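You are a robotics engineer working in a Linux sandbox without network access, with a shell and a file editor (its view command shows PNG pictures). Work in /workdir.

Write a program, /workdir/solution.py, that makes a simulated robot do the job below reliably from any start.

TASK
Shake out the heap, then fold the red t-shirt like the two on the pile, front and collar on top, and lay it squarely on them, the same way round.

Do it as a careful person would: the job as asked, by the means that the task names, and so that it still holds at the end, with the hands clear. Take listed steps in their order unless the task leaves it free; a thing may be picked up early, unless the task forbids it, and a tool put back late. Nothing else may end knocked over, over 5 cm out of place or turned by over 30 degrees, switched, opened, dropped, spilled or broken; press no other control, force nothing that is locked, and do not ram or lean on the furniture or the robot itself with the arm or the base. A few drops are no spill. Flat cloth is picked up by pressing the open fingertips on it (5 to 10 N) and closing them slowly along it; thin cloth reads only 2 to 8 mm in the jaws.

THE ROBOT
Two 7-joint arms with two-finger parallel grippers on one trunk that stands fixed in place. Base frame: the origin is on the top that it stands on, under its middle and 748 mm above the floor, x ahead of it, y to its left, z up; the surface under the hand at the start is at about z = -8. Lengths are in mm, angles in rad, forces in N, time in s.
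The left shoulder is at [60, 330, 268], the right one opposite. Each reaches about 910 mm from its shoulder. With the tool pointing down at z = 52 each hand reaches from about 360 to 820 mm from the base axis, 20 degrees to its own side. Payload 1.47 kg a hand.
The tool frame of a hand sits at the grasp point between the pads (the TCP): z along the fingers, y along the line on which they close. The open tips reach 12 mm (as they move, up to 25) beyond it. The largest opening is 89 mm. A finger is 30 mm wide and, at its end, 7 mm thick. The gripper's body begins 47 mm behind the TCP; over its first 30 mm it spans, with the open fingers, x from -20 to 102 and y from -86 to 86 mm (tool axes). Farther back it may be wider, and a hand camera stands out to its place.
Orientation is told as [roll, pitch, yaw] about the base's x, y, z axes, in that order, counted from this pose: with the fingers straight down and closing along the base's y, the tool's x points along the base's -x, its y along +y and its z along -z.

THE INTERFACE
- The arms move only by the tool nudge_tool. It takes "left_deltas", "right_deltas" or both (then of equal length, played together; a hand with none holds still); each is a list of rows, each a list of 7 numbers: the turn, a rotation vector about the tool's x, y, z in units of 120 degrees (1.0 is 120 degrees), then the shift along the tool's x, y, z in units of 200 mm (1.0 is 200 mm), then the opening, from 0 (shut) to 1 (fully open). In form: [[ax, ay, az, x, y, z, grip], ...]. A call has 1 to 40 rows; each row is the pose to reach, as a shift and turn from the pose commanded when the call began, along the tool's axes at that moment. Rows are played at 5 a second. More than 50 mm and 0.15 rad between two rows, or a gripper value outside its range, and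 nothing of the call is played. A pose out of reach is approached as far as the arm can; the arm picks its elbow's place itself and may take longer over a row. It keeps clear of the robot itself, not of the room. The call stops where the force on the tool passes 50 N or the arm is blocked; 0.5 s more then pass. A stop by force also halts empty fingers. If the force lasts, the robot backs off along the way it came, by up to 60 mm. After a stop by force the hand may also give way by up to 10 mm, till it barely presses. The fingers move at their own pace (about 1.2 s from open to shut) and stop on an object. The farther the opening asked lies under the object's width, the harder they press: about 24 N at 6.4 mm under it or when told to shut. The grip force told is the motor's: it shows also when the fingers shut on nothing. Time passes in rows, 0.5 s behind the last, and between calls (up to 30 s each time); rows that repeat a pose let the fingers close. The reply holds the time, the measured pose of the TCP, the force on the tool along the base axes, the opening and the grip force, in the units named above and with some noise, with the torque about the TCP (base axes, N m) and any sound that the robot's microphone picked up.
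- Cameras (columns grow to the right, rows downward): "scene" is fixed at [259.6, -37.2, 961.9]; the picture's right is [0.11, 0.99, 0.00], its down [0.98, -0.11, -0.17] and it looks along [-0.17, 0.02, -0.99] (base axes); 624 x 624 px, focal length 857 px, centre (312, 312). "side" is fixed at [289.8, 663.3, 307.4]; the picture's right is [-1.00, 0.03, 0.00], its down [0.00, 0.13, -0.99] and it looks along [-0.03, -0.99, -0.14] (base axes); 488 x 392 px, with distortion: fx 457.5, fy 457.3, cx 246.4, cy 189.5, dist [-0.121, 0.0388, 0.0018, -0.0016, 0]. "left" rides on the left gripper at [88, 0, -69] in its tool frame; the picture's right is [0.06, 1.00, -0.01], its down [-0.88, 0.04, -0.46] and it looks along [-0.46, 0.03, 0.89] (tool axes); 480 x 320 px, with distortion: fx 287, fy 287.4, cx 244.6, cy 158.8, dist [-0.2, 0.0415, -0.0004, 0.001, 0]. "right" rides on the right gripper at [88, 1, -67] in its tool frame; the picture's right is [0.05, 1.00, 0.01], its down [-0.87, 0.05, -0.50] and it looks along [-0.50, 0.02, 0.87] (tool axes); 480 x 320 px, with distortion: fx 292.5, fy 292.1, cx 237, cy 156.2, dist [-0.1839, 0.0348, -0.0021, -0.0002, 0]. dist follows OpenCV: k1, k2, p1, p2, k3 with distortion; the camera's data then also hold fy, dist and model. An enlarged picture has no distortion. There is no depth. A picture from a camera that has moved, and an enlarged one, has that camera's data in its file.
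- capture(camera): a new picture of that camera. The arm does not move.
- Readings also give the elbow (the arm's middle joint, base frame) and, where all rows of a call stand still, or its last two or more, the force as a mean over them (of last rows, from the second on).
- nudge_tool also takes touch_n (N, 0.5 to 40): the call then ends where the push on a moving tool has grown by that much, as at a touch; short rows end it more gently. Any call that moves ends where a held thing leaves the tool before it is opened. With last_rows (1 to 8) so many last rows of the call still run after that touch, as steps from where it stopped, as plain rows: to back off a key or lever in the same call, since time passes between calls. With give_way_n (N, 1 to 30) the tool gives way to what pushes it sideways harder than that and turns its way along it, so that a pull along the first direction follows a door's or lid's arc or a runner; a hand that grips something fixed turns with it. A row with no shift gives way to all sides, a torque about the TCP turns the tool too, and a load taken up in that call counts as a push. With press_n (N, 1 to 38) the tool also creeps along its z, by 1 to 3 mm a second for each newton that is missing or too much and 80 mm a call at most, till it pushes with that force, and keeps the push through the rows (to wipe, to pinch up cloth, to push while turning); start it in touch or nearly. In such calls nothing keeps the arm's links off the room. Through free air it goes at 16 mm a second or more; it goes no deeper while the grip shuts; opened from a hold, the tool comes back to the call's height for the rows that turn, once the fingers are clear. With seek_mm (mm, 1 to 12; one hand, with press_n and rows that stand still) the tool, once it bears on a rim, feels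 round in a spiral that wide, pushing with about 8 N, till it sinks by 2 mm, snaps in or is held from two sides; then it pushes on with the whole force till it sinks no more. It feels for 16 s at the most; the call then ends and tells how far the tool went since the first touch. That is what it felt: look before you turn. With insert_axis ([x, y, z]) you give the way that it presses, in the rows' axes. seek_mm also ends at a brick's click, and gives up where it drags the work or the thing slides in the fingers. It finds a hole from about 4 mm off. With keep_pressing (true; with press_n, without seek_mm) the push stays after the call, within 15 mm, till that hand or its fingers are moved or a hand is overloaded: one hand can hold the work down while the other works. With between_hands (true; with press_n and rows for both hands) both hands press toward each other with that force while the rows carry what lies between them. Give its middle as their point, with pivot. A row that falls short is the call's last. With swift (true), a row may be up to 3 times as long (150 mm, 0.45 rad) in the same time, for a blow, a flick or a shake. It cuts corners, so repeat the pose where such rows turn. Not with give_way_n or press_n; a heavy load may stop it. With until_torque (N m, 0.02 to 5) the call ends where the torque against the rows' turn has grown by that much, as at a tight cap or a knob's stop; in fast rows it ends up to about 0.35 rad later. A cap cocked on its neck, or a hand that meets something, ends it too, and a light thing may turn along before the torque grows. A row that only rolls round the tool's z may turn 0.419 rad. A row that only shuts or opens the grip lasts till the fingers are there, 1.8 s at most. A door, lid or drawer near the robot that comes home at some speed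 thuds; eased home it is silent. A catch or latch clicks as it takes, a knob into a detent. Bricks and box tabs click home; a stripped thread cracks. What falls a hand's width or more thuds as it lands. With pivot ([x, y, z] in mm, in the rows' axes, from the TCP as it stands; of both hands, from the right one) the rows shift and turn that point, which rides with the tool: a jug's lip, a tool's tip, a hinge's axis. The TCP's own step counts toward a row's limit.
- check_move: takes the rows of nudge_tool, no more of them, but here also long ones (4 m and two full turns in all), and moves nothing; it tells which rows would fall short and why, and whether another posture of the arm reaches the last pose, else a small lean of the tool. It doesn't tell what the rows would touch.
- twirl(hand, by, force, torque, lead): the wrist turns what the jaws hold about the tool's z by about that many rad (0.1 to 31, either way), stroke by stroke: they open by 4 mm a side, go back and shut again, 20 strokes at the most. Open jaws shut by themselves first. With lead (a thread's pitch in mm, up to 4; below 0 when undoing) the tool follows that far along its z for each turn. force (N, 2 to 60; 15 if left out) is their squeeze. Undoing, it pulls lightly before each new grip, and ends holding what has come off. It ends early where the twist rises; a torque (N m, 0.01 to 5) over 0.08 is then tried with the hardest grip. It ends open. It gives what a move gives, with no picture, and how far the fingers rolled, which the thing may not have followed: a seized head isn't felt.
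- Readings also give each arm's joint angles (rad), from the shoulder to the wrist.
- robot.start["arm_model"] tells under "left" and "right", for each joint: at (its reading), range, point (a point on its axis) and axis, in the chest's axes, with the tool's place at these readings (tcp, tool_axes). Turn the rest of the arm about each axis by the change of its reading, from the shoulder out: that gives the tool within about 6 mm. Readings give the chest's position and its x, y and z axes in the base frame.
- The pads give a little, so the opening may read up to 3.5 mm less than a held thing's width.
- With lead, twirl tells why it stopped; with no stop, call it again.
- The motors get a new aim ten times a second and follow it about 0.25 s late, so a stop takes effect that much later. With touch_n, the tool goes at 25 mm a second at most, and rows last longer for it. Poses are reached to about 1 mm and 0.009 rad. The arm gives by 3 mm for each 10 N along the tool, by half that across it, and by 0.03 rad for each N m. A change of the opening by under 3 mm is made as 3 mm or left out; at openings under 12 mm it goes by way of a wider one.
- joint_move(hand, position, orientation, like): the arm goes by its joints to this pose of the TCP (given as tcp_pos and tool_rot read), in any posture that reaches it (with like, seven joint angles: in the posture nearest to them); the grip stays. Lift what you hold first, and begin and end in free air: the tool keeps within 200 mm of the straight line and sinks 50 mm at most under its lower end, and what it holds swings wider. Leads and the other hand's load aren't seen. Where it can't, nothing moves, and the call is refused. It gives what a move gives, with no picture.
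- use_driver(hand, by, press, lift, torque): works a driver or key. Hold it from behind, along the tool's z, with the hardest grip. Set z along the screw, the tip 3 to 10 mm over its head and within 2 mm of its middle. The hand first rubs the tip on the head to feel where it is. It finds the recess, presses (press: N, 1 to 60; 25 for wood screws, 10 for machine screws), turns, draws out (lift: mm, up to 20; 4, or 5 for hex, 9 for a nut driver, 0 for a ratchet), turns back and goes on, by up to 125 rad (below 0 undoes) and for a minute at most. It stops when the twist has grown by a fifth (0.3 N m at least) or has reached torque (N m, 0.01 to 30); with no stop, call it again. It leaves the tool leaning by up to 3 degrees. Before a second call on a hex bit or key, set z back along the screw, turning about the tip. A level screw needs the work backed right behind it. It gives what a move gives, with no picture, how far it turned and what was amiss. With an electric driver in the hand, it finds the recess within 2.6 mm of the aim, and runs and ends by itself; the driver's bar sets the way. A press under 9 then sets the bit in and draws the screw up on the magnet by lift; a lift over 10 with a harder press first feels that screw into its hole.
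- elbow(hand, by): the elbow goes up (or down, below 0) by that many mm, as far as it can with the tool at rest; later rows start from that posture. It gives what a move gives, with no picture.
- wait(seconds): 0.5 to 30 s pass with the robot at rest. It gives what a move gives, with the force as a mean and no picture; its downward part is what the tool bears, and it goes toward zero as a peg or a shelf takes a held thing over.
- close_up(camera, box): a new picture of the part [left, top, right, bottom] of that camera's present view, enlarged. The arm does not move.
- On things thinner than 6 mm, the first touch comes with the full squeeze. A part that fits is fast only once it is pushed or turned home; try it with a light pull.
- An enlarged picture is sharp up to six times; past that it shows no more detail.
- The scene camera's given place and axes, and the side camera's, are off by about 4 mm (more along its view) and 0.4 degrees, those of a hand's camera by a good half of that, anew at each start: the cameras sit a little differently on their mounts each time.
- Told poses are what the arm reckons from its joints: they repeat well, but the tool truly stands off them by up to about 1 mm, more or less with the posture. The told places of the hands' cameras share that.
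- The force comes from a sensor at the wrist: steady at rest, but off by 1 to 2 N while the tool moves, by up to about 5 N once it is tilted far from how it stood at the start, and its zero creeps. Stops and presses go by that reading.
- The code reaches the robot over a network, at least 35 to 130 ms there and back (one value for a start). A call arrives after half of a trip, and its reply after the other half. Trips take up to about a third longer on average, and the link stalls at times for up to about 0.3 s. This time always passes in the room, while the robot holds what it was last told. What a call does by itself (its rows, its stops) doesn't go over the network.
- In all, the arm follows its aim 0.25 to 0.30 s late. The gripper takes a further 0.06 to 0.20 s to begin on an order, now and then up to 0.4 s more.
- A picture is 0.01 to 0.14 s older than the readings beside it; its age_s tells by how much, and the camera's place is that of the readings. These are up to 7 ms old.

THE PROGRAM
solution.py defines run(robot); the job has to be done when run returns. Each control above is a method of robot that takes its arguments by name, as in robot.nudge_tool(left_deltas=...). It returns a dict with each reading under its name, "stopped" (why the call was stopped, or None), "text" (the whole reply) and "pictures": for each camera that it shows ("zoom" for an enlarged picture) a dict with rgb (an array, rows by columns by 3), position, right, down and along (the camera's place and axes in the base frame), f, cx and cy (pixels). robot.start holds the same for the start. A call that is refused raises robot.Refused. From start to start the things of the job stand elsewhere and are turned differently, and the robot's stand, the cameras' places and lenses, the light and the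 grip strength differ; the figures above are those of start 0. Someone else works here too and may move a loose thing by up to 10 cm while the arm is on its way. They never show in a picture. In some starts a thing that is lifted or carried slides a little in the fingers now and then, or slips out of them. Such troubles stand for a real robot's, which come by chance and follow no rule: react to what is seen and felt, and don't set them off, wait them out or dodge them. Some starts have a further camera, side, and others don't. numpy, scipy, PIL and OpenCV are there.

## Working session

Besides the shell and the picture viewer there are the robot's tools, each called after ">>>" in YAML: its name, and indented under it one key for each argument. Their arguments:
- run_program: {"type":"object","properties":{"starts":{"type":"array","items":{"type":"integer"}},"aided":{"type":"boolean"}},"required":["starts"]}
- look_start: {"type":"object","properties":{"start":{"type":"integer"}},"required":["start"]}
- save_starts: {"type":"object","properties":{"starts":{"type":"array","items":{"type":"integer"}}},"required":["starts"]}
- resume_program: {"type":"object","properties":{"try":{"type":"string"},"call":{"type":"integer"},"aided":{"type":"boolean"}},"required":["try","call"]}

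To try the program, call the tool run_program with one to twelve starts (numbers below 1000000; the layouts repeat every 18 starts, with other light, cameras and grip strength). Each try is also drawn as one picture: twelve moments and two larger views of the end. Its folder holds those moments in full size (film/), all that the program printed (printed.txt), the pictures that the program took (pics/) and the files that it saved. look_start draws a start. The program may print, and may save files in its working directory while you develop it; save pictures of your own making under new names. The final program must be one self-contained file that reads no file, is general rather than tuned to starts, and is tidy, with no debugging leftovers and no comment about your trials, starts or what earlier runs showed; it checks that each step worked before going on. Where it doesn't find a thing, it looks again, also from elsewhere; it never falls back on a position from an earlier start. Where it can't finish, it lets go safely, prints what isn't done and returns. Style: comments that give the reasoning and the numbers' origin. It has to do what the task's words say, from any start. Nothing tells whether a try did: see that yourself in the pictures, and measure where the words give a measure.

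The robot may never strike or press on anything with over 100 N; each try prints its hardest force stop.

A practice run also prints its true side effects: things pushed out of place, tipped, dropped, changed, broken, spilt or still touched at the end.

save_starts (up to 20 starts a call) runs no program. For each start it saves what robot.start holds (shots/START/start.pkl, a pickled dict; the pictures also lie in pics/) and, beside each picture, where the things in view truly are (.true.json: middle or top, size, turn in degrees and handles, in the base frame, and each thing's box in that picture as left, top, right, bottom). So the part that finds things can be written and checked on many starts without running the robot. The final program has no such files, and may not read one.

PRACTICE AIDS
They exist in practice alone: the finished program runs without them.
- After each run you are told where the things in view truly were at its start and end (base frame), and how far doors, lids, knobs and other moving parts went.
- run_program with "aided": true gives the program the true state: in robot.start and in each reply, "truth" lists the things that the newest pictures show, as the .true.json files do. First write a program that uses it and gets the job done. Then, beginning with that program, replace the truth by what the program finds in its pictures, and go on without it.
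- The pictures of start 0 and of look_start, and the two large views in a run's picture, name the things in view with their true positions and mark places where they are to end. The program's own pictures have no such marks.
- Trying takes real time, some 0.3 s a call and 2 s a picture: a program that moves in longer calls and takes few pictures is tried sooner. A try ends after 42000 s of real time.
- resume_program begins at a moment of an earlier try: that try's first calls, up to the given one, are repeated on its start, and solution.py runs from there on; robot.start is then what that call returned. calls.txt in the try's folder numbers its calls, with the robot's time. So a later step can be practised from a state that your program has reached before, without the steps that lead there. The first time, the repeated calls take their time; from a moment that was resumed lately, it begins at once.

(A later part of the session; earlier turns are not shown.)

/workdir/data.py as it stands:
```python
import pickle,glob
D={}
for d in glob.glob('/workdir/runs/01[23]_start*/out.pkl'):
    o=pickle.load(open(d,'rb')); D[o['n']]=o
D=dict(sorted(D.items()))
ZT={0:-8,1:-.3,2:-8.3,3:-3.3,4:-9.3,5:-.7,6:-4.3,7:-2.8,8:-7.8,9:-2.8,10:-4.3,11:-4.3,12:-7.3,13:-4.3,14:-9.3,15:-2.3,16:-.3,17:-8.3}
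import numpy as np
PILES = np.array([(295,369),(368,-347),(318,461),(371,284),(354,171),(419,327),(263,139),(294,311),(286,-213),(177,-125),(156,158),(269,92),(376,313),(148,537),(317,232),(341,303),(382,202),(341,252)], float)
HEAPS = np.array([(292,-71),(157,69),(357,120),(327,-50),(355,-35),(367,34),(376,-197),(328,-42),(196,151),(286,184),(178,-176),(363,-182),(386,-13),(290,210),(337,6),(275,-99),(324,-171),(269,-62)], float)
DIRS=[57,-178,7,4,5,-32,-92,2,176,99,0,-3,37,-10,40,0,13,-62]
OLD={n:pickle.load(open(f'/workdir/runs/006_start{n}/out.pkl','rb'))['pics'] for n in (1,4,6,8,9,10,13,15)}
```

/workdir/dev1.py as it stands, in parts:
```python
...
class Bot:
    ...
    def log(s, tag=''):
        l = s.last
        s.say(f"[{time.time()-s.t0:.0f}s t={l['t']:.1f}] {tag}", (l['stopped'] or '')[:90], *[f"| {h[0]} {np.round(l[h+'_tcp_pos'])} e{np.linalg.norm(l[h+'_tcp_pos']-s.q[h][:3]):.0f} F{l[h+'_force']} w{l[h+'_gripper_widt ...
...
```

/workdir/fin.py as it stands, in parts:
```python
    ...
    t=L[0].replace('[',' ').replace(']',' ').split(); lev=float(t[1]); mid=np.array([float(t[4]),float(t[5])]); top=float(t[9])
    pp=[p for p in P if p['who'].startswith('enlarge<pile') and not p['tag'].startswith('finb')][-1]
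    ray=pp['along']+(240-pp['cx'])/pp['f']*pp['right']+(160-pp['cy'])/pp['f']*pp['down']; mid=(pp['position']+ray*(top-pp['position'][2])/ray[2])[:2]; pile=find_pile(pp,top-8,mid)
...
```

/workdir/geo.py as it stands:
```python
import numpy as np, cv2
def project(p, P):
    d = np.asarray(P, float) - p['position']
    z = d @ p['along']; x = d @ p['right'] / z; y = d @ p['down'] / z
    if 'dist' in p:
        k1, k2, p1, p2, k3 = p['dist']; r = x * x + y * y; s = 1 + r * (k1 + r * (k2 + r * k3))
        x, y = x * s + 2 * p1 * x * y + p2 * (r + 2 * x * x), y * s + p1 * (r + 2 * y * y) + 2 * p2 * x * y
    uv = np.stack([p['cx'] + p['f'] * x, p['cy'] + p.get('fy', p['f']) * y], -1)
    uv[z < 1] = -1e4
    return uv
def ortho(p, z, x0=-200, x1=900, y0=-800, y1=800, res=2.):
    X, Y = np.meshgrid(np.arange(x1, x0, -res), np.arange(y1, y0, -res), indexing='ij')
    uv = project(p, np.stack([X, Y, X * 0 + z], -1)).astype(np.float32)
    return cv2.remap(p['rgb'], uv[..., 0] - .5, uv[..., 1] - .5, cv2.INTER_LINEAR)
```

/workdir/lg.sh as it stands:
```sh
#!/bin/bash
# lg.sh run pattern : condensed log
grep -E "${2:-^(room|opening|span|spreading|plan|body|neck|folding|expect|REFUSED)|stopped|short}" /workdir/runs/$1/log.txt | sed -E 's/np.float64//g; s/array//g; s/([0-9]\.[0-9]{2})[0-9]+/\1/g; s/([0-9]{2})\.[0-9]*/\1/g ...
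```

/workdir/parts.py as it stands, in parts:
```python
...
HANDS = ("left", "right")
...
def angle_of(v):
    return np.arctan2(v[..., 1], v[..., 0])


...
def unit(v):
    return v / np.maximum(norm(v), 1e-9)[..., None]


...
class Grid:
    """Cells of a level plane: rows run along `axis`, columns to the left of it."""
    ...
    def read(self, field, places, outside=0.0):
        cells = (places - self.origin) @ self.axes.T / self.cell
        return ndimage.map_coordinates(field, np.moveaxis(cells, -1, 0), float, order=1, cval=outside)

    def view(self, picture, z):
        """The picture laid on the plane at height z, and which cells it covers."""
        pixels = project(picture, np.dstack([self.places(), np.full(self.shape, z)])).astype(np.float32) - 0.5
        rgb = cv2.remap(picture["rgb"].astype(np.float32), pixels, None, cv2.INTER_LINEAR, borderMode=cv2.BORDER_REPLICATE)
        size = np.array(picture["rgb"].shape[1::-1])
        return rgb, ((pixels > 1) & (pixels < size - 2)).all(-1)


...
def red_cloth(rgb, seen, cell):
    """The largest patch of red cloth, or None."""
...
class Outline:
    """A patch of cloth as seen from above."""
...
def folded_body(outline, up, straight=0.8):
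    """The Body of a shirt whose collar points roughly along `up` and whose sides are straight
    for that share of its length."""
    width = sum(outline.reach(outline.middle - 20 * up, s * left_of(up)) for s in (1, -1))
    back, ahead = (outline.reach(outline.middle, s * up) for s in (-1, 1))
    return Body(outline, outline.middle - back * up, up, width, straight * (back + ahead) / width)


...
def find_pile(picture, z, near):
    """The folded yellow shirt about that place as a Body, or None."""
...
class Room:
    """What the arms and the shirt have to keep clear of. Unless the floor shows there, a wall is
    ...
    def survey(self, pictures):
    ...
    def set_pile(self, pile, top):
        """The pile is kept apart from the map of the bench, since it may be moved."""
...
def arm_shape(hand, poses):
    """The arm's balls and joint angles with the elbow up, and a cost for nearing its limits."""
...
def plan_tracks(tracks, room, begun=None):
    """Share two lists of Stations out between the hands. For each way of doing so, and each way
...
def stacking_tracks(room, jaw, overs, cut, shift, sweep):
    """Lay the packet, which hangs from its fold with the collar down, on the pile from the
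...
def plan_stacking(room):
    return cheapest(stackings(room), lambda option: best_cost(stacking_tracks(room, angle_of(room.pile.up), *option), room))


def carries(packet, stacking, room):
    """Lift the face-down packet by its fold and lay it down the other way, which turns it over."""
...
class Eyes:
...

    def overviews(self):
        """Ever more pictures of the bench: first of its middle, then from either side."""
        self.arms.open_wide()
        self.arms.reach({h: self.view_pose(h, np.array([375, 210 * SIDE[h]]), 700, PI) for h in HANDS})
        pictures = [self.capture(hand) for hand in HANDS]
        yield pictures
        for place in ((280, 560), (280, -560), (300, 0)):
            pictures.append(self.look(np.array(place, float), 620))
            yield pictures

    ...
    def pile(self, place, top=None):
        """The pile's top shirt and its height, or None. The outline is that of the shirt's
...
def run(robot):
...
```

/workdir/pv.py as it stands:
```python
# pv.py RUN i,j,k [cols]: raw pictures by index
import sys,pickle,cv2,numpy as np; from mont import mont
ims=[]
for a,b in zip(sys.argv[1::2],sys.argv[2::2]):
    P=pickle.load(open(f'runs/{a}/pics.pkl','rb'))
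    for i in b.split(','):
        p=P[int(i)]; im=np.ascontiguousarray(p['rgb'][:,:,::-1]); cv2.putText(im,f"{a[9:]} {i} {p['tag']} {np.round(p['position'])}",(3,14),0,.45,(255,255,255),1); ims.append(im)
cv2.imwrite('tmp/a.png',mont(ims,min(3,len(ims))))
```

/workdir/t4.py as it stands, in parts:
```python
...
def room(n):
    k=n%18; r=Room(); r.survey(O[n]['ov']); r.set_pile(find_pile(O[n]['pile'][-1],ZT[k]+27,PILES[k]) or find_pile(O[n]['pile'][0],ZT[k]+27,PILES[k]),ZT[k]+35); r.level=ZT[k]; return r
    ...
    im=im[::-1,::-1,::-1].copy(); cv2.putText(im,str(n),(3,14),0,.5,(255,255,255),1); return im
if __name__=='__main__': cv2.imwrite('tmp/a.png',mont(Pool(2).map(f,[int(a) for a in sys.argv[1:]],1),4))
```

View /workdir/tmp/a.png

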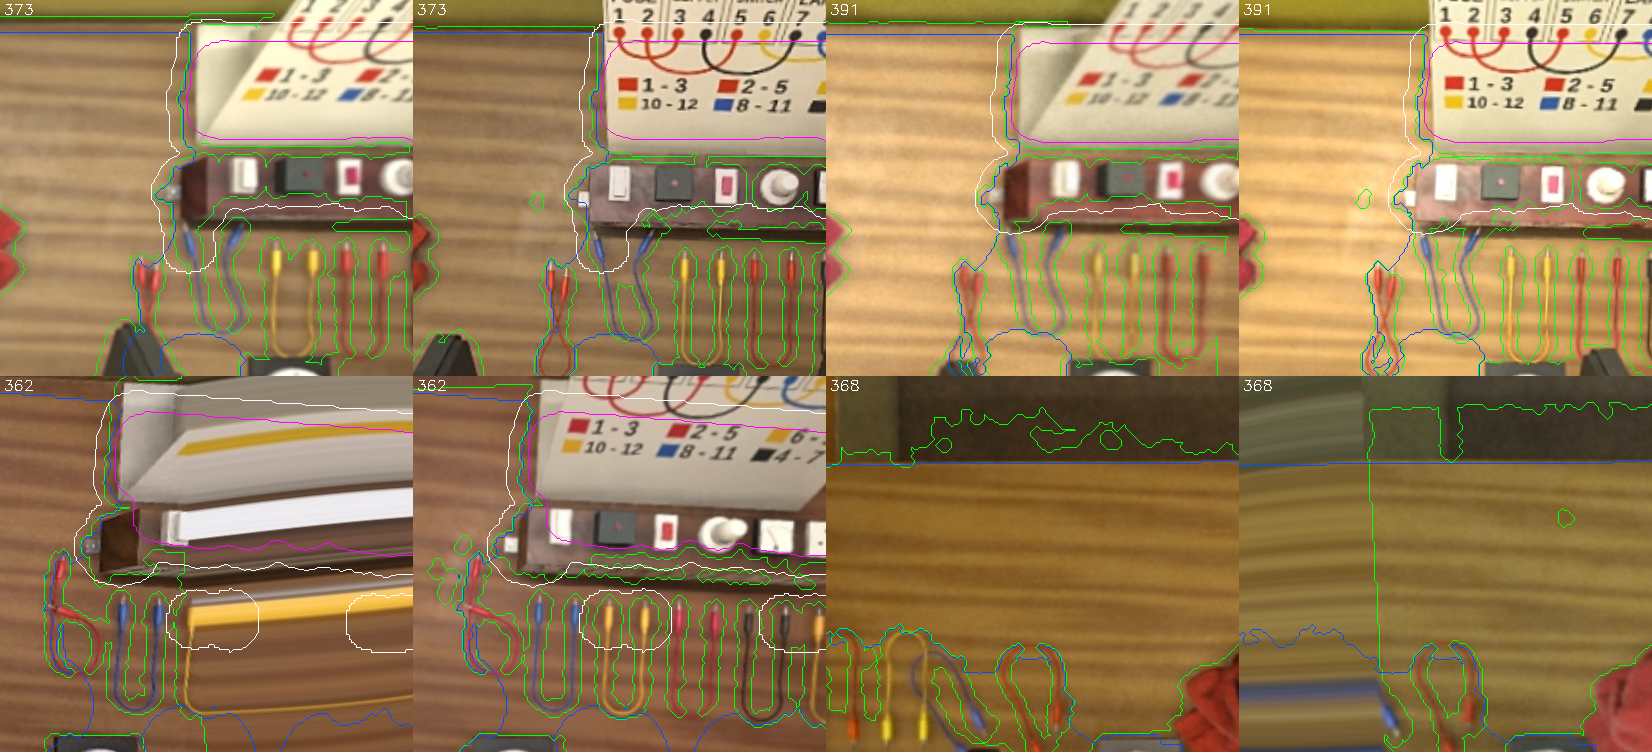

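```bash
cd /workdir && ./lg.sh 023_start391 '^(room|stack|fetch|slid|from|goal|spreading|plan|folding|expect|carry|packet|REFUSED)' 200; python3 - <<'EOF'
import pickle
P=pickle.load(open('/workdir/runs/023_start391/pics.pkl','rb'))
print([(i,p['tag']) for i,p in enumerate(P) if i>20])
P=pickle.load(open('/workdir/runs/023_start373/pics.pkl','rb'))
print([(i,p['tag']) for i,p in enumerate(P) if p['tag'][0]=='f'])
EOF
grep "slide<" runs/023_start391/log.txt | sed -E 's/stopped in.*\|/STOP |/' | cut -c1-130
```

```text
room -4.04 664 pile [143 536] -11 177 217 30
stacking 8417 60,-60,0,8,20
fetching 92 [180 -60]
slid True [180 -60] 0.0
stacking 30 58,-58,0,0,40
plan 27 {'left': [[221,281,-4.05,3.82,0.35,0.28,42],[223,357,1.95,3.1,0.6,-0.03,0.0]],'right': [[352,117,-4.05,3.24,-0.15,-0.02,42],[223,-57,1.95,2.52,-0.12,0.09,0.0]]}
goal 126 [564,15],[-0.94,0.34],0
spreading False 126 [564,15],[-0.94,0.34],0
plan 11 {'left': [[459,273,-4.05,1.34,-0.03,-0.15,32],[588,163,1.95,1.22,-0.29,-0.06,0.0]],'right': [[406,-6.25,-4.05,4.48,0.0,0.0,33],[499,-117,1.95,4.36,0.0,0.0,0.0]]}
folding cost 109 0
expect 319 435 got [564 16] [-0.94 0.35] 318 438 2.53 55
plan 6 {'left': [[167,-34,-4.05,2.79,0.28,-0.1,48],[227,125,6.95,2.79,0.45,0.36,0.0]],'right': [[493,-120,-4.05,5.93,0.0,-0.0,33],[537,-2.67,6.95,5.93,0.09,0.23,0.0]]}
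expect 242 435 got [579 48] [-0.94 0.33] 250 440 2.80 57
plan 10 {'left': [[284,301,-4.05,2.8,0.28,-0.1,43],[226,137,6.95,2.8,0.12,-0.57,0.0]],'right': [[599,164,-4.05,5.94,-0.28,0.1,33],[547,18,6.95,5.94,-0.37,-0.14,0.0]]}
expect 164 435 got [563 6.3 ] [-0.94 0.34] 155 439 2.61 2.96
plan 54 {'left': [[573,58,-2.05,4.37,0.1,0.28,38],[175,201,15,4.37,0.62,0.25,0.0]],'right': [[538,-40,-2.05,4.37,-0.1,-0.28,39],[139,102,15,4.37,-0.34,-0.2,0.0]]}
stacking 30 59,-59,0,0,40
expect 166 212 got [339 92] [-0.95 0.32] 158 223 5.83 8.41
carry 38
plan 39 {'left': [[343,151,-4.05,4.38,0.33,0.2,44],[260,547,43,4.55,-0.44,0.38,0.0]],'right': [[320,38,-4.05,4.38,0.09,-0.51,43],[241,431,43,4.55,0.17,-0.49,0.0]]}
from home [-180 56] -3.24 165 223
slid True [-180 56] 0.0
from home [-109 30] -6.47 176 223
slid True [-109 30] 0.0
from home [-86 20] 19 179 275
[(21, 'spread_right'), (22, 'spread_left'), (23, 'spread_leftZ'), (24, 'spread_leftZ'), (25, 'side_left'), (26, 'side_leftZ'), (27, 'side_left'), (28, 'side_right'), (29, 'side_left'), (30, 'side_leftZ'), (31, 'side_left'), (32, 'side_right'), (33, 'strip_left'), (34, 'strip_leftZ'), (35, 'strip_left'), (36, 'strip_right'), (37, 'pile_left'), (38, 'pile_leftZ'), (39, 'packet_left'), (40, 'packet_leftZ'), (41, 'packet_left'), (42, 'packet_right'), (43, 'hang_left'), (44, 'hang_right'), (45, 'half_left'), (46, 'half_right'), (47, 'final_left'), (48, 'final_leftZ'), (49, 'final_leftZ'), (50, 'finback_left'), (51, 'finback_leftZ'), (52, 'finback_left'), (53, 'finback_left'), (54, 'finback_leftZ'), (55, 'finback_left'), (56, 'finback_left'), (57, 'finback_leftZ')]
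[(8, 'fetch_left'), (9, 'fetch_leftZ'), (25, 'finback_left'), (26, 'finback_leftZ'), (27, 'finback_left'), (28, 'finback_leftZ')]
[177s t=72.4] swing<reach<one_hand<slide<fetch_pile<ge  | l [236 519 217] F[0.8, -0.7, 0.0] w40.4 el[-23 284 550] j7 -0.7
[177s t=73.2] swing<reach<one_hand<slide<fetch_pile<ge  | r [ 242 -499  405] F[0.0, 0.1, 0.4] w88.8 el[  -4 -276  554] j7 0.0
[178s t=74.8] one_hand<slide<fetch_pile<get_bearings<w  | l [192 520 158] F[0.5, -0.8, 0.0] w84.8 el[-39 274 543] j7 -0.7
[180s t=76.1] slide<fetch_pile<get_bearings<work  | l [191 519  58] F[0.9, -0.4, 0.1] w84.8 el[ 35 319 564] j7 -0.6
[189s t=79.9] slide<fetch_pile<get_bearings<work  | l [183 523  41] F[0.9, -0.7, 1.2] w84.8 el[ 48 329 565] j7 -0.5
[208s t=83.7] slide<fetch_pile<get_bearings<work  | l [361 465  27] F[-3.9, 1.3, 6.9] w86.4 el[107 351 561] j7 -0.7
[212s t=84.8] slide<fetch_pile<get_bearings<work STOP | l [361 464  71] F[-0.1, -0.2, -0.2] w84.8 el[ 64 334 566] j7 -0.7
[214s t=85.7] slide<fetch_pile<get_bearings<work  | l [361 465  70] F[-0.1, 0.0, 0.0] w84.8 el[ 65 334 566] j7 -0.7
[215s t=86.5] slide<fetch_pile<get_bearings<work  | l [360 465  86] F[0.1, 0.0, 0.2] w84.8 el[ 50 328 566] j7 -0.7
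[216s t=87.7] withdraw<slide<fetch_pile<get_bearings<w  | l [360 465 180] F[-0.8, -0.3, -0.4] w84.8 el[ -8 305 557] j7 -0.7 | r [ 
[1865s t=405.9] swing<reach<one_hand<slide<return_pile  | l [282 493 218] F[0.2, -0.2, -0.2] w88.8 el[-45 271 540] j7 -0.8
[1866s t=406.7] swing<reach<one_hand<slide<return_pile  | r [ 242 -499  405] F[0.2, -0.8, 0.0] w88.8 el[  -5 -277  554] j7 0.0
[1867s t=408.1] one_hand<slide<return_pile  | l [282 493 170] F[0.3, -0.4, 0.3] w84.8 el[-31 279 547] j7 -0.8
[1867s t=409.4] slide<return_pile  | l [282 493  71] F[0.1, -0.4, -0.1] w84.8 el[ 33 316 564] j7 -0.7
[1896s t=413.1] slide<return_pile  | l [279 495  46] F[0.4, -0.3, 2.4] w85.2 el[ 54 329 566] j7 -0.7
[1942s t=416.9] slide<return_pile  | l [100 549  23] F[-0.6, 0.0, 0.0] w84.8 el[-57 305 541] j7 -2.1
[1943s t=418.2] slide<return_pile  | l [100 549  84] F[-0.6, 0.5, 0.4] w84.8 el[-67 221 514] j7 -1.9
[1944s t=419.2] withdraw<slide<return_pile  | l [101 576 151] F[-0.8, 0.0, -0.1] w84.8 el[-77 210 503] j7 -1.8 | r [ 242 -499  473
[1944s t=420.4] withdraw<slide<return_pile  | l [100 576 150] F[-0.6, -0.1, 0.0] w84.8 el[ 17 218 541] j7 -2.1
[1945s t=421.2] withdraw<slide<return_pile  | l [100 589 184] F[-0.5, 1.0, -0.7] w84.8 el[ 15 217 540] j7 -2.1 | r [ 242 -499  506
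[1956s t=439.3] swing<reach<one_hand<slide<return_pile  | l [241 545 219] F[0.2, -0.3, 0.2] w88.8 el[-16 269 549] j7 -0.9
[1956s t=440.1] swing<reach<one_hand<slide<return_pile  | r [ 242 -499  405] F[-0.2, -0.7, 0.6] w88.8 el[  -4 -275  554] j7 0.0
[1957s t=441.7] one_hand<slide<return_pile  | l [213 517 172] F[0.5, -0.4, 0.1] w84.8 el[-39 252 538] j7 -0.8
[1959s t=442.9] slide<return_pile  | l [213 517  72] F[0.3, -0.5, 0.3] w84.8 el[ 19 296 561] j7 -0.7
[1992s t=446.7] slide<return_pile  | l [206 519  48] F[1.0, -0.6, 2.2] w85.2 el[ 37 312 564] j7 -0.7
[2020s t=449.5] slide<return_pile  | l [ 97 549  36] F[-0.7, 0.2, -0.1] w84.8 el[-63 280 534] j7 -2.0
[2027s t=450.5] slide<return_pile  | l [ 98 549  76] F[-0.7, 0.2, -0.2] w84.8 el[-69 225 515] j7 -1.9
[2031s t=451.8] slide<return_pile  | l [ 98 549  76] F[-0.8, 0.1, 0.0] w84.8 el[ 22 246 551] j7 -2.2
[2032s t=452.6] slide<return_pile  | l [ 97 549  95] F[-0.8, 0.2, 0.0] w84.8 el[ 22 223 543] j7 -2.2
[2032s t=453.9] withdraw<slide<return_pile  | l [ 97 589 184] F[-0.6, 0.3, 0.0] w84.8 el[ 22 213 539] j7 -2.1 | r [ 242 -499  494]
```

```bash
cd /workdir && python3 pv.py 023_start391 25,29,33,51,54,57 023_start373 9,26,28
```

```text
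(no output)
```

View /workdir/tmp/a.png

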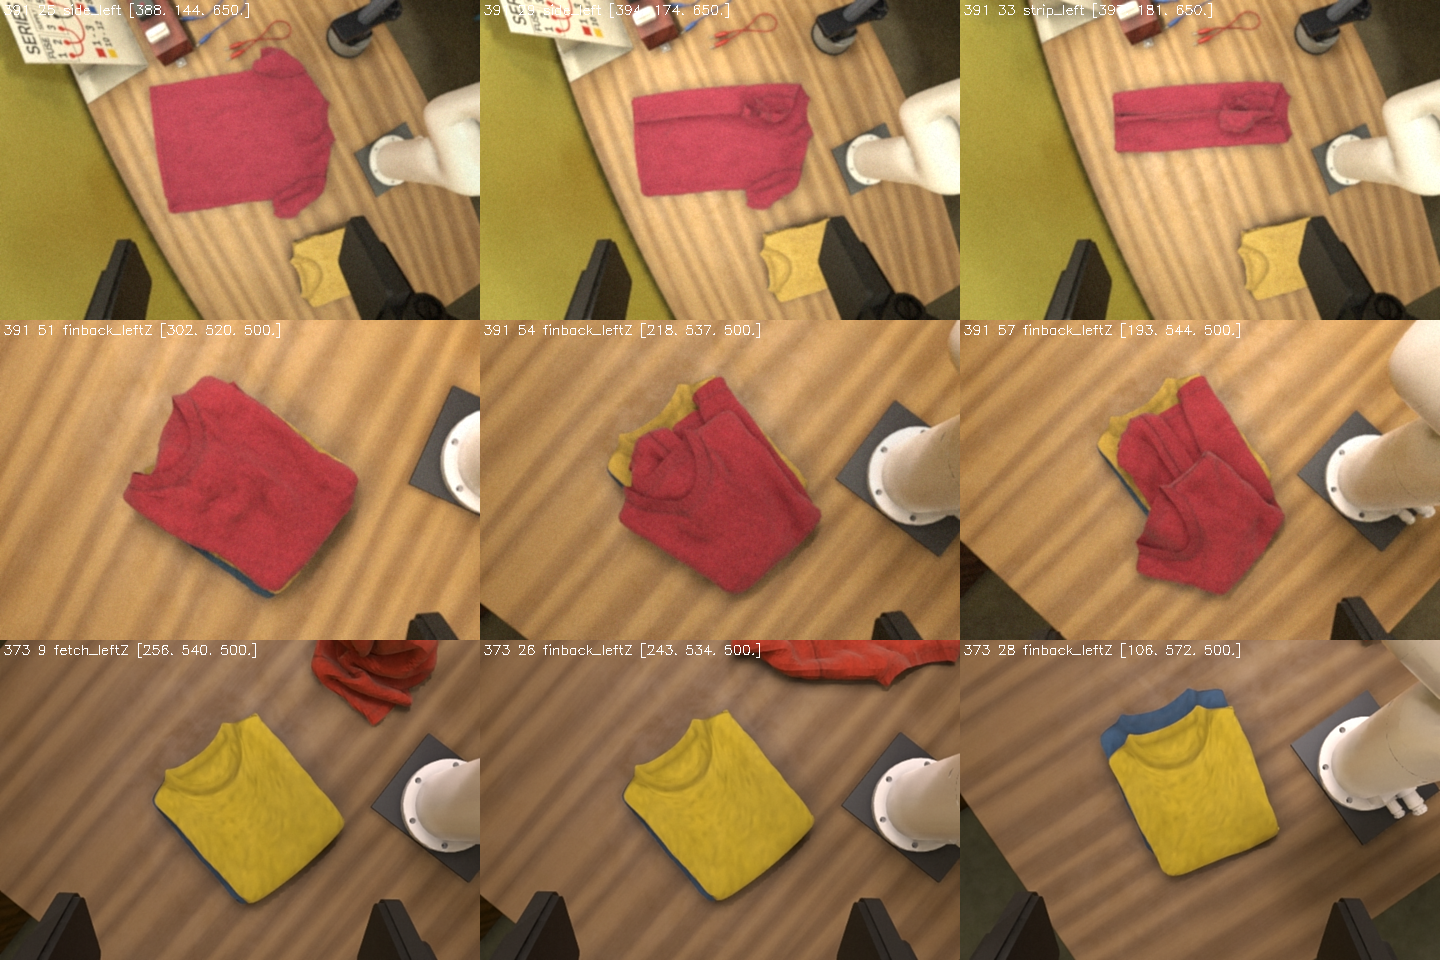

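```bash
cd /workdir && for n in 369 371; do echo == $n; grep -E "release<stack|withdraw<release<stack|pat<|let_go" runs/023_start$n/log.txt | sed -E 's/F\[[^]]*\]//g; s/ +/ /g' | cut -c1-330 | head -14; done; echo == 370; ./lg.sh 023_start370 '^(goal|spreading|plan|body|folding|expect|REFUSED)|check' 330 | tail -9
```

```text
== 369
[1752s t=318.3] release<stack<persist<work | l [ 262 -221 128] w42.0 el[194 105 409] j7 1.2 | r [ 136 -213 135] w42.0 el[ 23 -418 550] j7 -2.1
[1753s t=320.3] withdraw<release<stack<persist<work | l [ 319 -165 198] w42.0 el[206 137 441] j7 1.1 | r [ 79 -156 205] w42.0 el[ 27 -417 551] j7 -2.0
REFUSED joint_move swing<reach<one_hand<pat<work it found no way there; nothing moved
[1754s t=322.7] swing<reach<one_hand<pat<work | l [196 118 416] w42.0 el[ 14 395 555] j7 -0.0
REFUSED joint_move swing<reach<one_hand<pat<work it found no way there; nothing moved
[1755s t=323.6] swing<reach<one_hand<pat<work | l [196 118 416] w42.0 el[ 14 394 555] j7 -0.0
REFUSED joint_move swing<reach<one_hand<pat<work it found no way there; nothing moved
[1756s t=325.6] swing<reach<one_hand<pat<work | l [312 330 415] w42.0 el[-18 330 555] j7 0.0
REFUSED joint_move swing<reach<one_hand<pat<work it found no way there; nothing moved
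[1758s t=327.7] swing<reach<one_hand<pat<work | l [196 117 415] w42.0 el[ 14 393 555] j7 -0.0
[1758s t=328.5] swing<reach<one_hand<pat<work | l [196 118 415] w42.0 el[ 14 393 555] j7 -0.0
REFUSED joint_move swing<reach<one_hand<pat<work it found no way there; nothing moved
[1759s t=330.4] reach<one_hand<pat<work | l [202 70 381] w42.0 el[ 20 375 560] j7 0.2 left hand out of reach, approached as far as the arm can: row 2 (row 2: the arm would meet the other arm; short by 4.0 mm and 0.017 rad)
[1760s t=331.4] reach<one_hand<pat<work | l [202 70 381] w42.0 el[ 20 375 560] j7 0.2
== 371
[1659s t=308.5] release<stack<persist<work | l [172 164 76] w42.2 el[138 616 238] j7 0.1 | r [172 32 81] w42.2 el[ 39 -308 564] j7 1.7
[1669s t=309.4] release<stack<persist<work | l [172 165 76] w42.2 el[139 615 239] j7 0.1
[1679s t=310.3] release<stack<persist<work | l [171 163 79] w42.2 el[180 577 152] j7 0.2 | r [171 32 81] w42.2 el[ 39 -309 564] j7 1.7 left hand out of reach, approached as far as the arm can: row 1 (row 1: joint 2, 4 at its end (1 is at the shoulder); short by 3.0 mm and 0.052 rad)
[1688s t=311.2] release<stack<persist<work | l [171 163 78] w42.2 el[179 579 157] j7 0.2
[1696s t=312.0] release<stack<persist<work | l [171 162 80] w42.2 el[191 572 154] j7 0.3 | r [170 34 81] w42.2 el[ 40 -308 564] j7 1.7 left hand out of reach, approached as far as the arm can: row 1 (row 1: joint 2, 4 at its end (1 is at the shoulder); short by 8.0 mm and 0.157 rad)
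[1705s t=313.1] release<stack<persist<work | l [171 162 79] w42.2 el[190 574 158] j7 0.2
[1711s t=314.0] release<stack<persist<work | l [170 161 82] w42.2 el[202 565 153] j7 0.3 | r [168 33 82] w42.2 el[ 39 -309 564] j7 1.7 left hand out of reach, approached as far as the arm can: row 1 (row 1: joint 2, 4 at its end (1 is at the shoulder); short by 12.0 mm and 0.227 rad)
[1724s t=315.5] let_go<work | l [170 162 141] w42.2 el[232 571 238] j7 0.3 | r [167 33 142] w42.2 el[ -17 -355 554] j7 2.0
[1725s t=316.9] withdraw<let_go<work | l [113 104 195] w42.2 el[302 481 353] j7 0.7 | r [247 33 196] w42.2 el[ -4 -340 559] j7 2.0
[1726s t=318.3] let_go | l [112 105 255] w42.2 el[302 468 374] j7 0.6 | r [247 33 256] w42.2 el[ -27 -352 552] j7 2.1
[1726s t=319.3] withdraw<let_go | l [112 24 254] w42.2 el[298 407 430] j7 0.6 | r [304 -23 256] w42.2 el[ -17 -348 555] j7 1.9
== 370
plan 17 {'left': [[401,-16,-3.59,1.73,-0.0,0.0,32],[193,6.98,2.41,3.14,0.0,0.0,0.0]],'right': [[447,-295,-3.59,1.73,-0.02,0.15,35],[486,8.02,2.41,3.14,-0.6,0.0,0.0]]}
 check can<approach<pinch<lay_by_hem<spread<wor every row is in reach
body [338,27],[ 0.04,-1. ],319,439,3.49,-4.0,[370,386,397,409,420,433,424,435,429,414,403,389,365] True False
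folding cost 400 30
expect 321 439 got [340 28] [ 0.02 -1. ] 320 438 3.52 74
plan 374 {'left': [[187,6.08,-3.59,1.59,0.0,-0.0,32],[277,8.11,7.41,1.59,0.5,0.01,0.0]],'right': [[177,-345,-3.59,2.38,0.33,-0.31,44],[303,-329,7.41,1.59,0.51,-0.44,0.0]]}
 check can<approach<pinch<turn_over<fold_first_ right hand would fall short: row 5 row 5: the arm would meet the robot's body; short by 3.0 mm and 0.05 rad; another posture of the arm reaches the last pose
plan 375 {'left': [[187,6.08,-3.59,4.73,0.0,-0.0,32],[277,8.11,7.41,4.73,0.5,0.01,0.0]],'right': [[177,-345,-3.59,2.38,0.33,-0.31,44],[303,-329,7.41,1.59,0.51,-0.44,0.0]]}
 check can<approach<pinch<turn_over<fold_first_ right hand would fall short: row 5 row 5: the arm would meet the robot's body; short by 3.0 mm and 0.05 rad; another posture of the arm reaches the last pose
```

```bash
cd /workdir && awk '/^carry/{f=1} f' runs/023_start371/log.txt | grep -vE "pic|drift|route" | sed -E 's/F\[[^]]*\]//g; s/ +/ /g; s/<persist.*work//' | cut -c1-250 | head -22; cat > t24.py <<'EOF'
from t4 import *
np.set_printoptions(precision=2,suppress=True,linewidth=200)
n=int(sys.argv[1]); r=room(n); c,st=plan_stacking(r)
c,plan=next(plan_tracks(stacking_tracks(r,angle_of(r.pile.up),*st),r)); print(c)
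for h in HANDS:
    b,j,_=arm_shape(h,plan[h]); print(np.c_[plan[h][:,:6],b[:,7].round(),j[:,[0,1,3,4,5]]])
EOF
OMP_NUM_THREADS=1 python3 t24.py 371; python3 -c "
import pickle; s=pickle.load(open('/workdir/shots/3/start.pkl','rb')); print(s['arm_model']['left']['range'])"
```

```text
carry 49.76629463245978
plan 50 {'left': [[369.56, -262.7, -4.42, 3.24, -0.32, 0.22, 44.0], [196.84, 159.95, 36.0, 1.55, 0.51, 0.29, 0.0]], 'right': [[481.83, -249.72, -4.42, 3.24, 0.42, 0.29, 44.0], [194.68, 42.97, 36.0, 1.55, -0.01, -0.45, 0.0]]}
[1327s t=284.8] swing<reach<approach<pinch<stack<persist | l [ 309 -204 163] w88.9 el[110 210 536] j7 1.6
[1329s t=288.0] swing<reach<approach<pinch<stack<persist | r [ 458 -275 163] w88.9 el[ 176 -302 541] j7 0.2
 check can<approach<pinch<stack left hand would fall short: row 13 (row 13: joint 4 at its end (1 is at the shoulder); short by 50.0 mm and 1.134 rad; another posture of the arm reaches the last pose)
plan None {'left': [[369.56, -262.7, -4.42, 3.24, -0.32, 0.22, 44.0], [196.84, 159.95, 36.0, 1.55, 0.51, 0.29, 0.0]], 'right': [[481.83, -249.72, -4.42, 3.24, 0.42, 0.29, 44.0], [194.68, 42.97, 36.0, 1.55, -0.01, -0.45, 0.0]]}
[1330s t=289.8] approach<pinch<stack | l [ 362 -258 103] w44.5 el[148 145 485] j7 1.5 | r [ 491 -243 103] w44.1 el[ 226 -285 511] j7 0.3
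[1337s t=291.1] pinch<stack | l [ 362 -258 32] w44.5 el[155 119 455] j7 1.6 | r [ 492 -244 33] w44.1 el[ 254 -278 488] j7 0.3
[1372s t=293.5] pinch<stack | l [ 366 -278 26] w7.6 el[159 107 438] j7 1.6 | r [ 493 -263 28] w6.8 el[ 255 -283 488] j7 0.3
[1413s t=295.9] follow<stack | l [ 373 -383 291] w7.2 el[154 146 482] j7 1.4 | r [ 504 -386 294] w6.5 el[ 194 -338 534] j7 -0.2
[1480s t=300.2] follow<travel<stack | l [400 163 295] w6.8 el[ 0 378 556] j7 -1.3 | r [396 29 296] w6.1 el[ 50 -314 565] j7 2.0
[1536s t=302.8] follow<aim_collar<stack | l [279 166 146] w6.8 el[-12 389 551] j7 -1.4 | r [270 30 146] w6.1 el[ 20 -323 563] j7 1.9
 sides [np.float64(6.0), np.float64(17.0)]
collar error 12
 check can<aim_collar<stack left hand would fall short: row 7, 8 (row 7: joint 2, 4 at its end (1 is at the shoulder); short by 46.0 mm and 0.942 rad; another posture of the arm reaches the last pose)
 check can<aim_collar<stack left hand would fall short: row 7, 8 (row 7: joint 2, 4 at its end (1 is at the shoulder); short by 46.0 mm and 0.942 rad; another posture of the arm reaches the last pose)
 check can<aim_collar<stack left hand would fall short: row 7 (row 7: joint 2, 4 at its end (1 is at the shoulder); short by 47.0 mm and 0.942 rad; another posture of the arm reaches the last pose)
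[1600s t=305.0] follow<stack | l [210 167 63] w6.8 el[ 51 353 565] j7 -1.6 | r [195 32 64] w6.1 el[ 66 -283 562] j7 1.5
[1659s t=308.5] release<stack | l [172 164 76] w42.2 el[138 616 238] j7 0.1 | r [172 32 81] w42.2 el[ 39 -308 564] j7 1.7
[1669s t=309.4] release<stack | l [172 165 76] w42.2 el[139 615 239] j7 0.1
[1679s t=310.3] release<stack | l [171 163 79] w42.2 el[180 577 152] j7 0.2 | r [171 32 81] w42.2 el[ 39 -309 564] j7 1.7 left hand out of reach, approached as far as the arm can: row 1 (row 1: joint 2, 4 at its end (1 is at the shoulder); short by 3
[1688s t=311.2] release<stack | l [171 163 78] w42.2 el[179 579 157] j7 0.2
23.400457490507705
[[399.54 143.98 270.2    4.63  -0.01  -0.15 334.   147.   546.     0.59  -0.25   2.09  -0.13   1.37]
 [377.61 145.73 234.2    4.63  -0.01  -0.15 314.   151.   510.     0.61  -0.3    2.24  -0.13   1.28]
 [333.75 149.23 202.2    4.63  -0.01  -0.15 274.   159.   479.     0.68  -0.41   2.43  -0.13   1.21]
 [277.05 153.76 124.08   4.63  -0.01  -0.15 224.   170.   402.     0.77  -0.48   2.71  -0.14   1.01]
 [220.61 158.27  63.7    4.63   0.24  -0.17 231.   162.   349.     0.78  -0.31   2.76   0.05   0.98]
 [204.66 159.54  43.7    4.63  -0.02  -0.3  170.   147.   327.     1.03  -0.34   2.86  -0.23   0.87]
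 [164.78 162.72  59.7    4.63   0.23  -0.32 185.   137.   349.     0.99  -0.34   2.79   0.02   1.09]
 [154.82 163.52  98.7    4.63   0.23  -0.32 177.   139.   388.     1.02  -0.47   2.75   0.03   1.25]]
[[ 390.01   24.7   270.2     1.49   -0.04   -0.45  313.   -123.    503.      0.69   -0.24    2.21    0.42    0.89]
 [ 368.08   26.45  234.2     1.49   -0.04   -0.45  291.   -121.    467.      0.73   -0.26    2.34    0.44    0.78]
 [ 324.22   29.96  202.2     1.49   -0.04   -0.45  249.   -121.    433.      0.83   -0.33    2.5     0.45    0.66]
 [ 267.53   34.48  124.08    1.49   -0.04   -0.45  192.   -116.    355.      1.02   -0.28    2.71    0.59    0.36]
 [ 211.08   38.99   63.7     1.49   -0.04   -0.45  129.    -98.    301.      1.28   -0.14    2.79    1.01    0.11]
 [ 195.13   40.27   43.7     1.49   -0.04   -0.45  110.    -78.    290.      1.38   -0.05    2.74    1.36    0.05]
 [ 155.26   43.45   59.7     1.49   -0.04   -0.45   80.   -107.    290.      1.48   -0.16    2.85    0.96    0.  ]
 [ 145.29   44.25   98.7     1.49   -0.04   -0.45   98.   -132.    318.      1.38   -0.35    2.91    0.35    0.14]]
[[-3.05433, 3.05433], [-2.02458, 2.05949], [-3.05433, 3.05433], [-0.05236, 3.15905], [-3.05433, 3.05433], [-1.65806, 3.10669], [-3.05433, 3.05433]]
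```

```bash
cd /workdir && cat > t25.py <<'EOF'
from t4 import *
np.set_printoptions(precision=2,suppress=True,linewidth=200)
def centre(p,z):
    ray=p['along']+(240-p['cx'])/p['f']*p['right']+(160-p['cy'])/p['f']*p['down']; return (p['position']+ray*(z-p['position'][2])/ray[2])[:2]
def state(run):
    n=int(run.split('start')[1]); P=pickle.load(open(f'runs/{run}/pics.pkl','rb')); L=open(f'runs/{run}/log.txt').read().replace('[',' ').replace(']',' ').split('\n')
    t=[l for l in L if l.startswith('room')][0].split(); r=Room(); r.survey([p for p in P if 'overviews' in p['who']][:2]); top=float(t[9])
    for p in [p for p in P if p['who'].startswith('enlarge<pile') and not p['tag'].startswith('fin')][1:]: r.set_pile(find_pile(p,top-8,centre(p,top)),top)
    r.level=float(t[1]); return r,P,L
def outl(p,z): g=Grid(centre(p,z),350); return Outline(g,red_cloth(*g.view(p,z),1.))
if __name__=='__main__':
    r,P,L=state(sys.argv[1]); c,st=plan_stacking(r); e=[l for l in L if l.startswith('expect')][-1].split()
    pk=folded_body(outl([p for p in P if p['tag'].startswith('packet') and p['tag'][-1]=='Z'][-1],r.level+12),unit(np.array([float(e[6]),float(e[7])])))
    for c,plan in itertools.islice(plan_tracks(carries(pk,st,r)[0][1][1],r),1):
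      print(c)
      for h in HANDS[:1]:
        b,j,cc=arm_shape(h,plan[h]); print(np.c_[plan[h][:,:6],b[:,7].round(),j[:,[0,1,3,4,5]],cc][-6:])
EOF
OMP_NUM_THREADS=1 python3 t25.py 023_start371
```

```text
49.64734017607911
[[334.49 158.36 202.5    1.55   0.25   0.3  329.   250.   474.     0.29  -0.38   2.42   0.37   1.29   0.  ]
 [272.42 159.4  119.98   1.55   0.25   0.3  267.   250.   392.     0.37  -0.49   2.75   0.42   1.06   0.07]
 [213.01 160.39  56.     1.55   0.5    0.29 276.   242.   325.     0.39  -0.26   2.8    0.53   1.05   0.16]
 [197.01 160.66  36.     1.55   0.5    0.29 260.   240.   306.     0.42  -0.24   2.86   0.57   0.97   0.59]
 [157.02 161.33  52.     1.55  -1.    -0.13 -36.   160.   282.     2.08  -0.22   2.95  -0.79   1.28   2.4 ]
 [147.02 161.5   91.     1.55  -1.    -0.13 -48.   168.   318.     2.16  -0.38   2.93  -0.7    1.44   1.72]]
```

```bash
cd /workdir && for d in runs/02[013]_*; do echo -n "${d#runs/0??_start}: "; grep -E "^neckline|^edges" $d/log.txt | awk '{printf "%.1f(%s) ", $2,$3}'; echo -n " | "; done; echo; ./lg.sh 023_start376 '^(goal|spreading|body|folding|expect|carry|collar|tuck|tips|REFUSED)|stopped|let_go' 170
```

```text
324: 0.3(-9) 12.2(-27)  | 325: 1.7(6) 4.9(0)  | 326: 0.0(12) 5.5(-3)  | 330: 0.5(-6) 3.9(-12)  | 331: -0.2(-24) 2.7(0)  | 332:  | 333:  | 334:  | 335: -0.1(0) 7.7(-9)  | 336: -0.0(-21) 3.6(-6)  | 338: 0.0(-3) 8.1(-9)  | 341: 0.2(-36) 3.8(-6)  | 343: 0.7(-9)  | 345:  | 346: 14.3(15)  | 347: 2.2(21)  | 349:  | 350: 0.3(9) 2.7(3)  | 351: -0.5(-36) 5.4(-12)  | 352:  | 354: 4.4(-15) 0.8(21)  | 356:  | 357: -0.3(12)  | 358:  | 360: 0.3(12) 5.9(15)  | 361: 0.3(9) 2.8(18)  | 362: 0.2(33) 3.9(9)  | 366: -0.2(-18) 1.7(0)  | 368: 0.1(15) 4.7(-3)  | 369: -0.0(3) 9.8(9)  | 370: -0.2(3)  | 371: 0.6(12)  | 373: -0.2(9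)  | 376: 0.5(6) 2.8(-6)  | 388: 0.8(15) 4.1(-27)  | 391: -0.3(-9) 2.7(9)  | 
[24s t=32] touch_bench<get_bearings<work stopped in row 15 right hand: the force on the tool changed by as much as was asked; the commanded | r [ 490 -420 24] F[0.2,-0.2,
body None False False
tips [[ 276,-107],[ 378,-255]]
[282s t=76] stretch<shake_out<spread<work stopped in row 19 right hand: the force on the tool changed by as much as was asked; the commanded | l [325 95 399] F[0.3,-2.9,-
body [432,-48 ],[-0.96,-0.28],324,274,4.43,45,[281,274,267,268,270,268,272,269,272,278,275,277,289] False False
goal 110 [ 605,-207],[-0.98,0.17],0
spreading False 110 [ 605,-207],[-0.98,0.17],0
[704s t=140] let_go<spread<work | l [368 81 37] F[-0.4,0.1,0.2] w1.8 el[143 261 545] j7 -0.5 | r [ 448 -195 35] F[-0.2,-0.3,0.3] w0.0 el[ 159 -297 547] j7 1.6
[729s t=142] let_go<spread<work | l [367 81 98] F[-0.6,0.1,0.5] w35 el[110 287 558] j7 -0.5 | r [ 448 -194 96] F[0.6,-0.1,-0.1] w36 el[ 115 -311 560] j7 1.6
[735s t=143] withdraw<let_go<spread<work | l [367 81 195] F[-0.3,0.2,-0.4] w35 el[ 73 316 565] j7 -0.5 | r [ 448 -194 194] F[0.3,-0.3,0.4] w36 el[ 65 -327 566] j7 1.6
body None False False
tips [[222,-14],[363,41]]
[1205s t=208] stretch<shake_out<spread<work stopped in row 17 right hand: the force on the tool changed by as much as was asked; the commanded | l [325 81 401] F[0.6,-3.7
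body None False False
tips [[ 395,-208],[206,19]]
[1546s t=255] stretch<shake_out<spread<work stopped in row 13 left hand: the force on the tool changed by as much as was asked; the commanded | l [345 65 400] F[0.5,-3.7,
body None False False
tips [[536,-53],[ 246,-297]]
[1854s t=331] stretch<shake_out<spread<work stopped in row 24 left hand: the force on the tool changed by as much as was asked; the commanded | l [316 136 400] F[0.5,-3.7
body [ 526 ,-108],[-1. ,-0.02],315,300,5.56,39,[301,290,292,296,295,295,298,295,298,299,300,294,292] False False
goal 110 [575,-72],[-0.98,-0.17],0
spreading False 110 [575,-72],[-0.98,-0.17],0
body [575,-77],[-0.97,-0.25],315,427,5.29,0.0,[356,373,386,402,420,421,417,419,420,402,387,373,-99] True False
folding cost 123 30
expect 321 437 got [575 -78] [-0.97 -0.24] 317 428 5.91 46
expect 245 437 got [582 -87 ] [-0.96 -0.27] 246 427 6.41 23
expect 170 437 got [577 -49] [-0.96 -0.26] 169 431 5.30 8.49
expect 169 218 got [ 376 -105] [-0.96 -0.28] 174 221 2.46 2.41
carry 20
collar error 4
```

```bash
cd /workdir && python3 st.py '023_start376,023_start388,023_start366' 235 7 finback x
```

```text
(no output)
```

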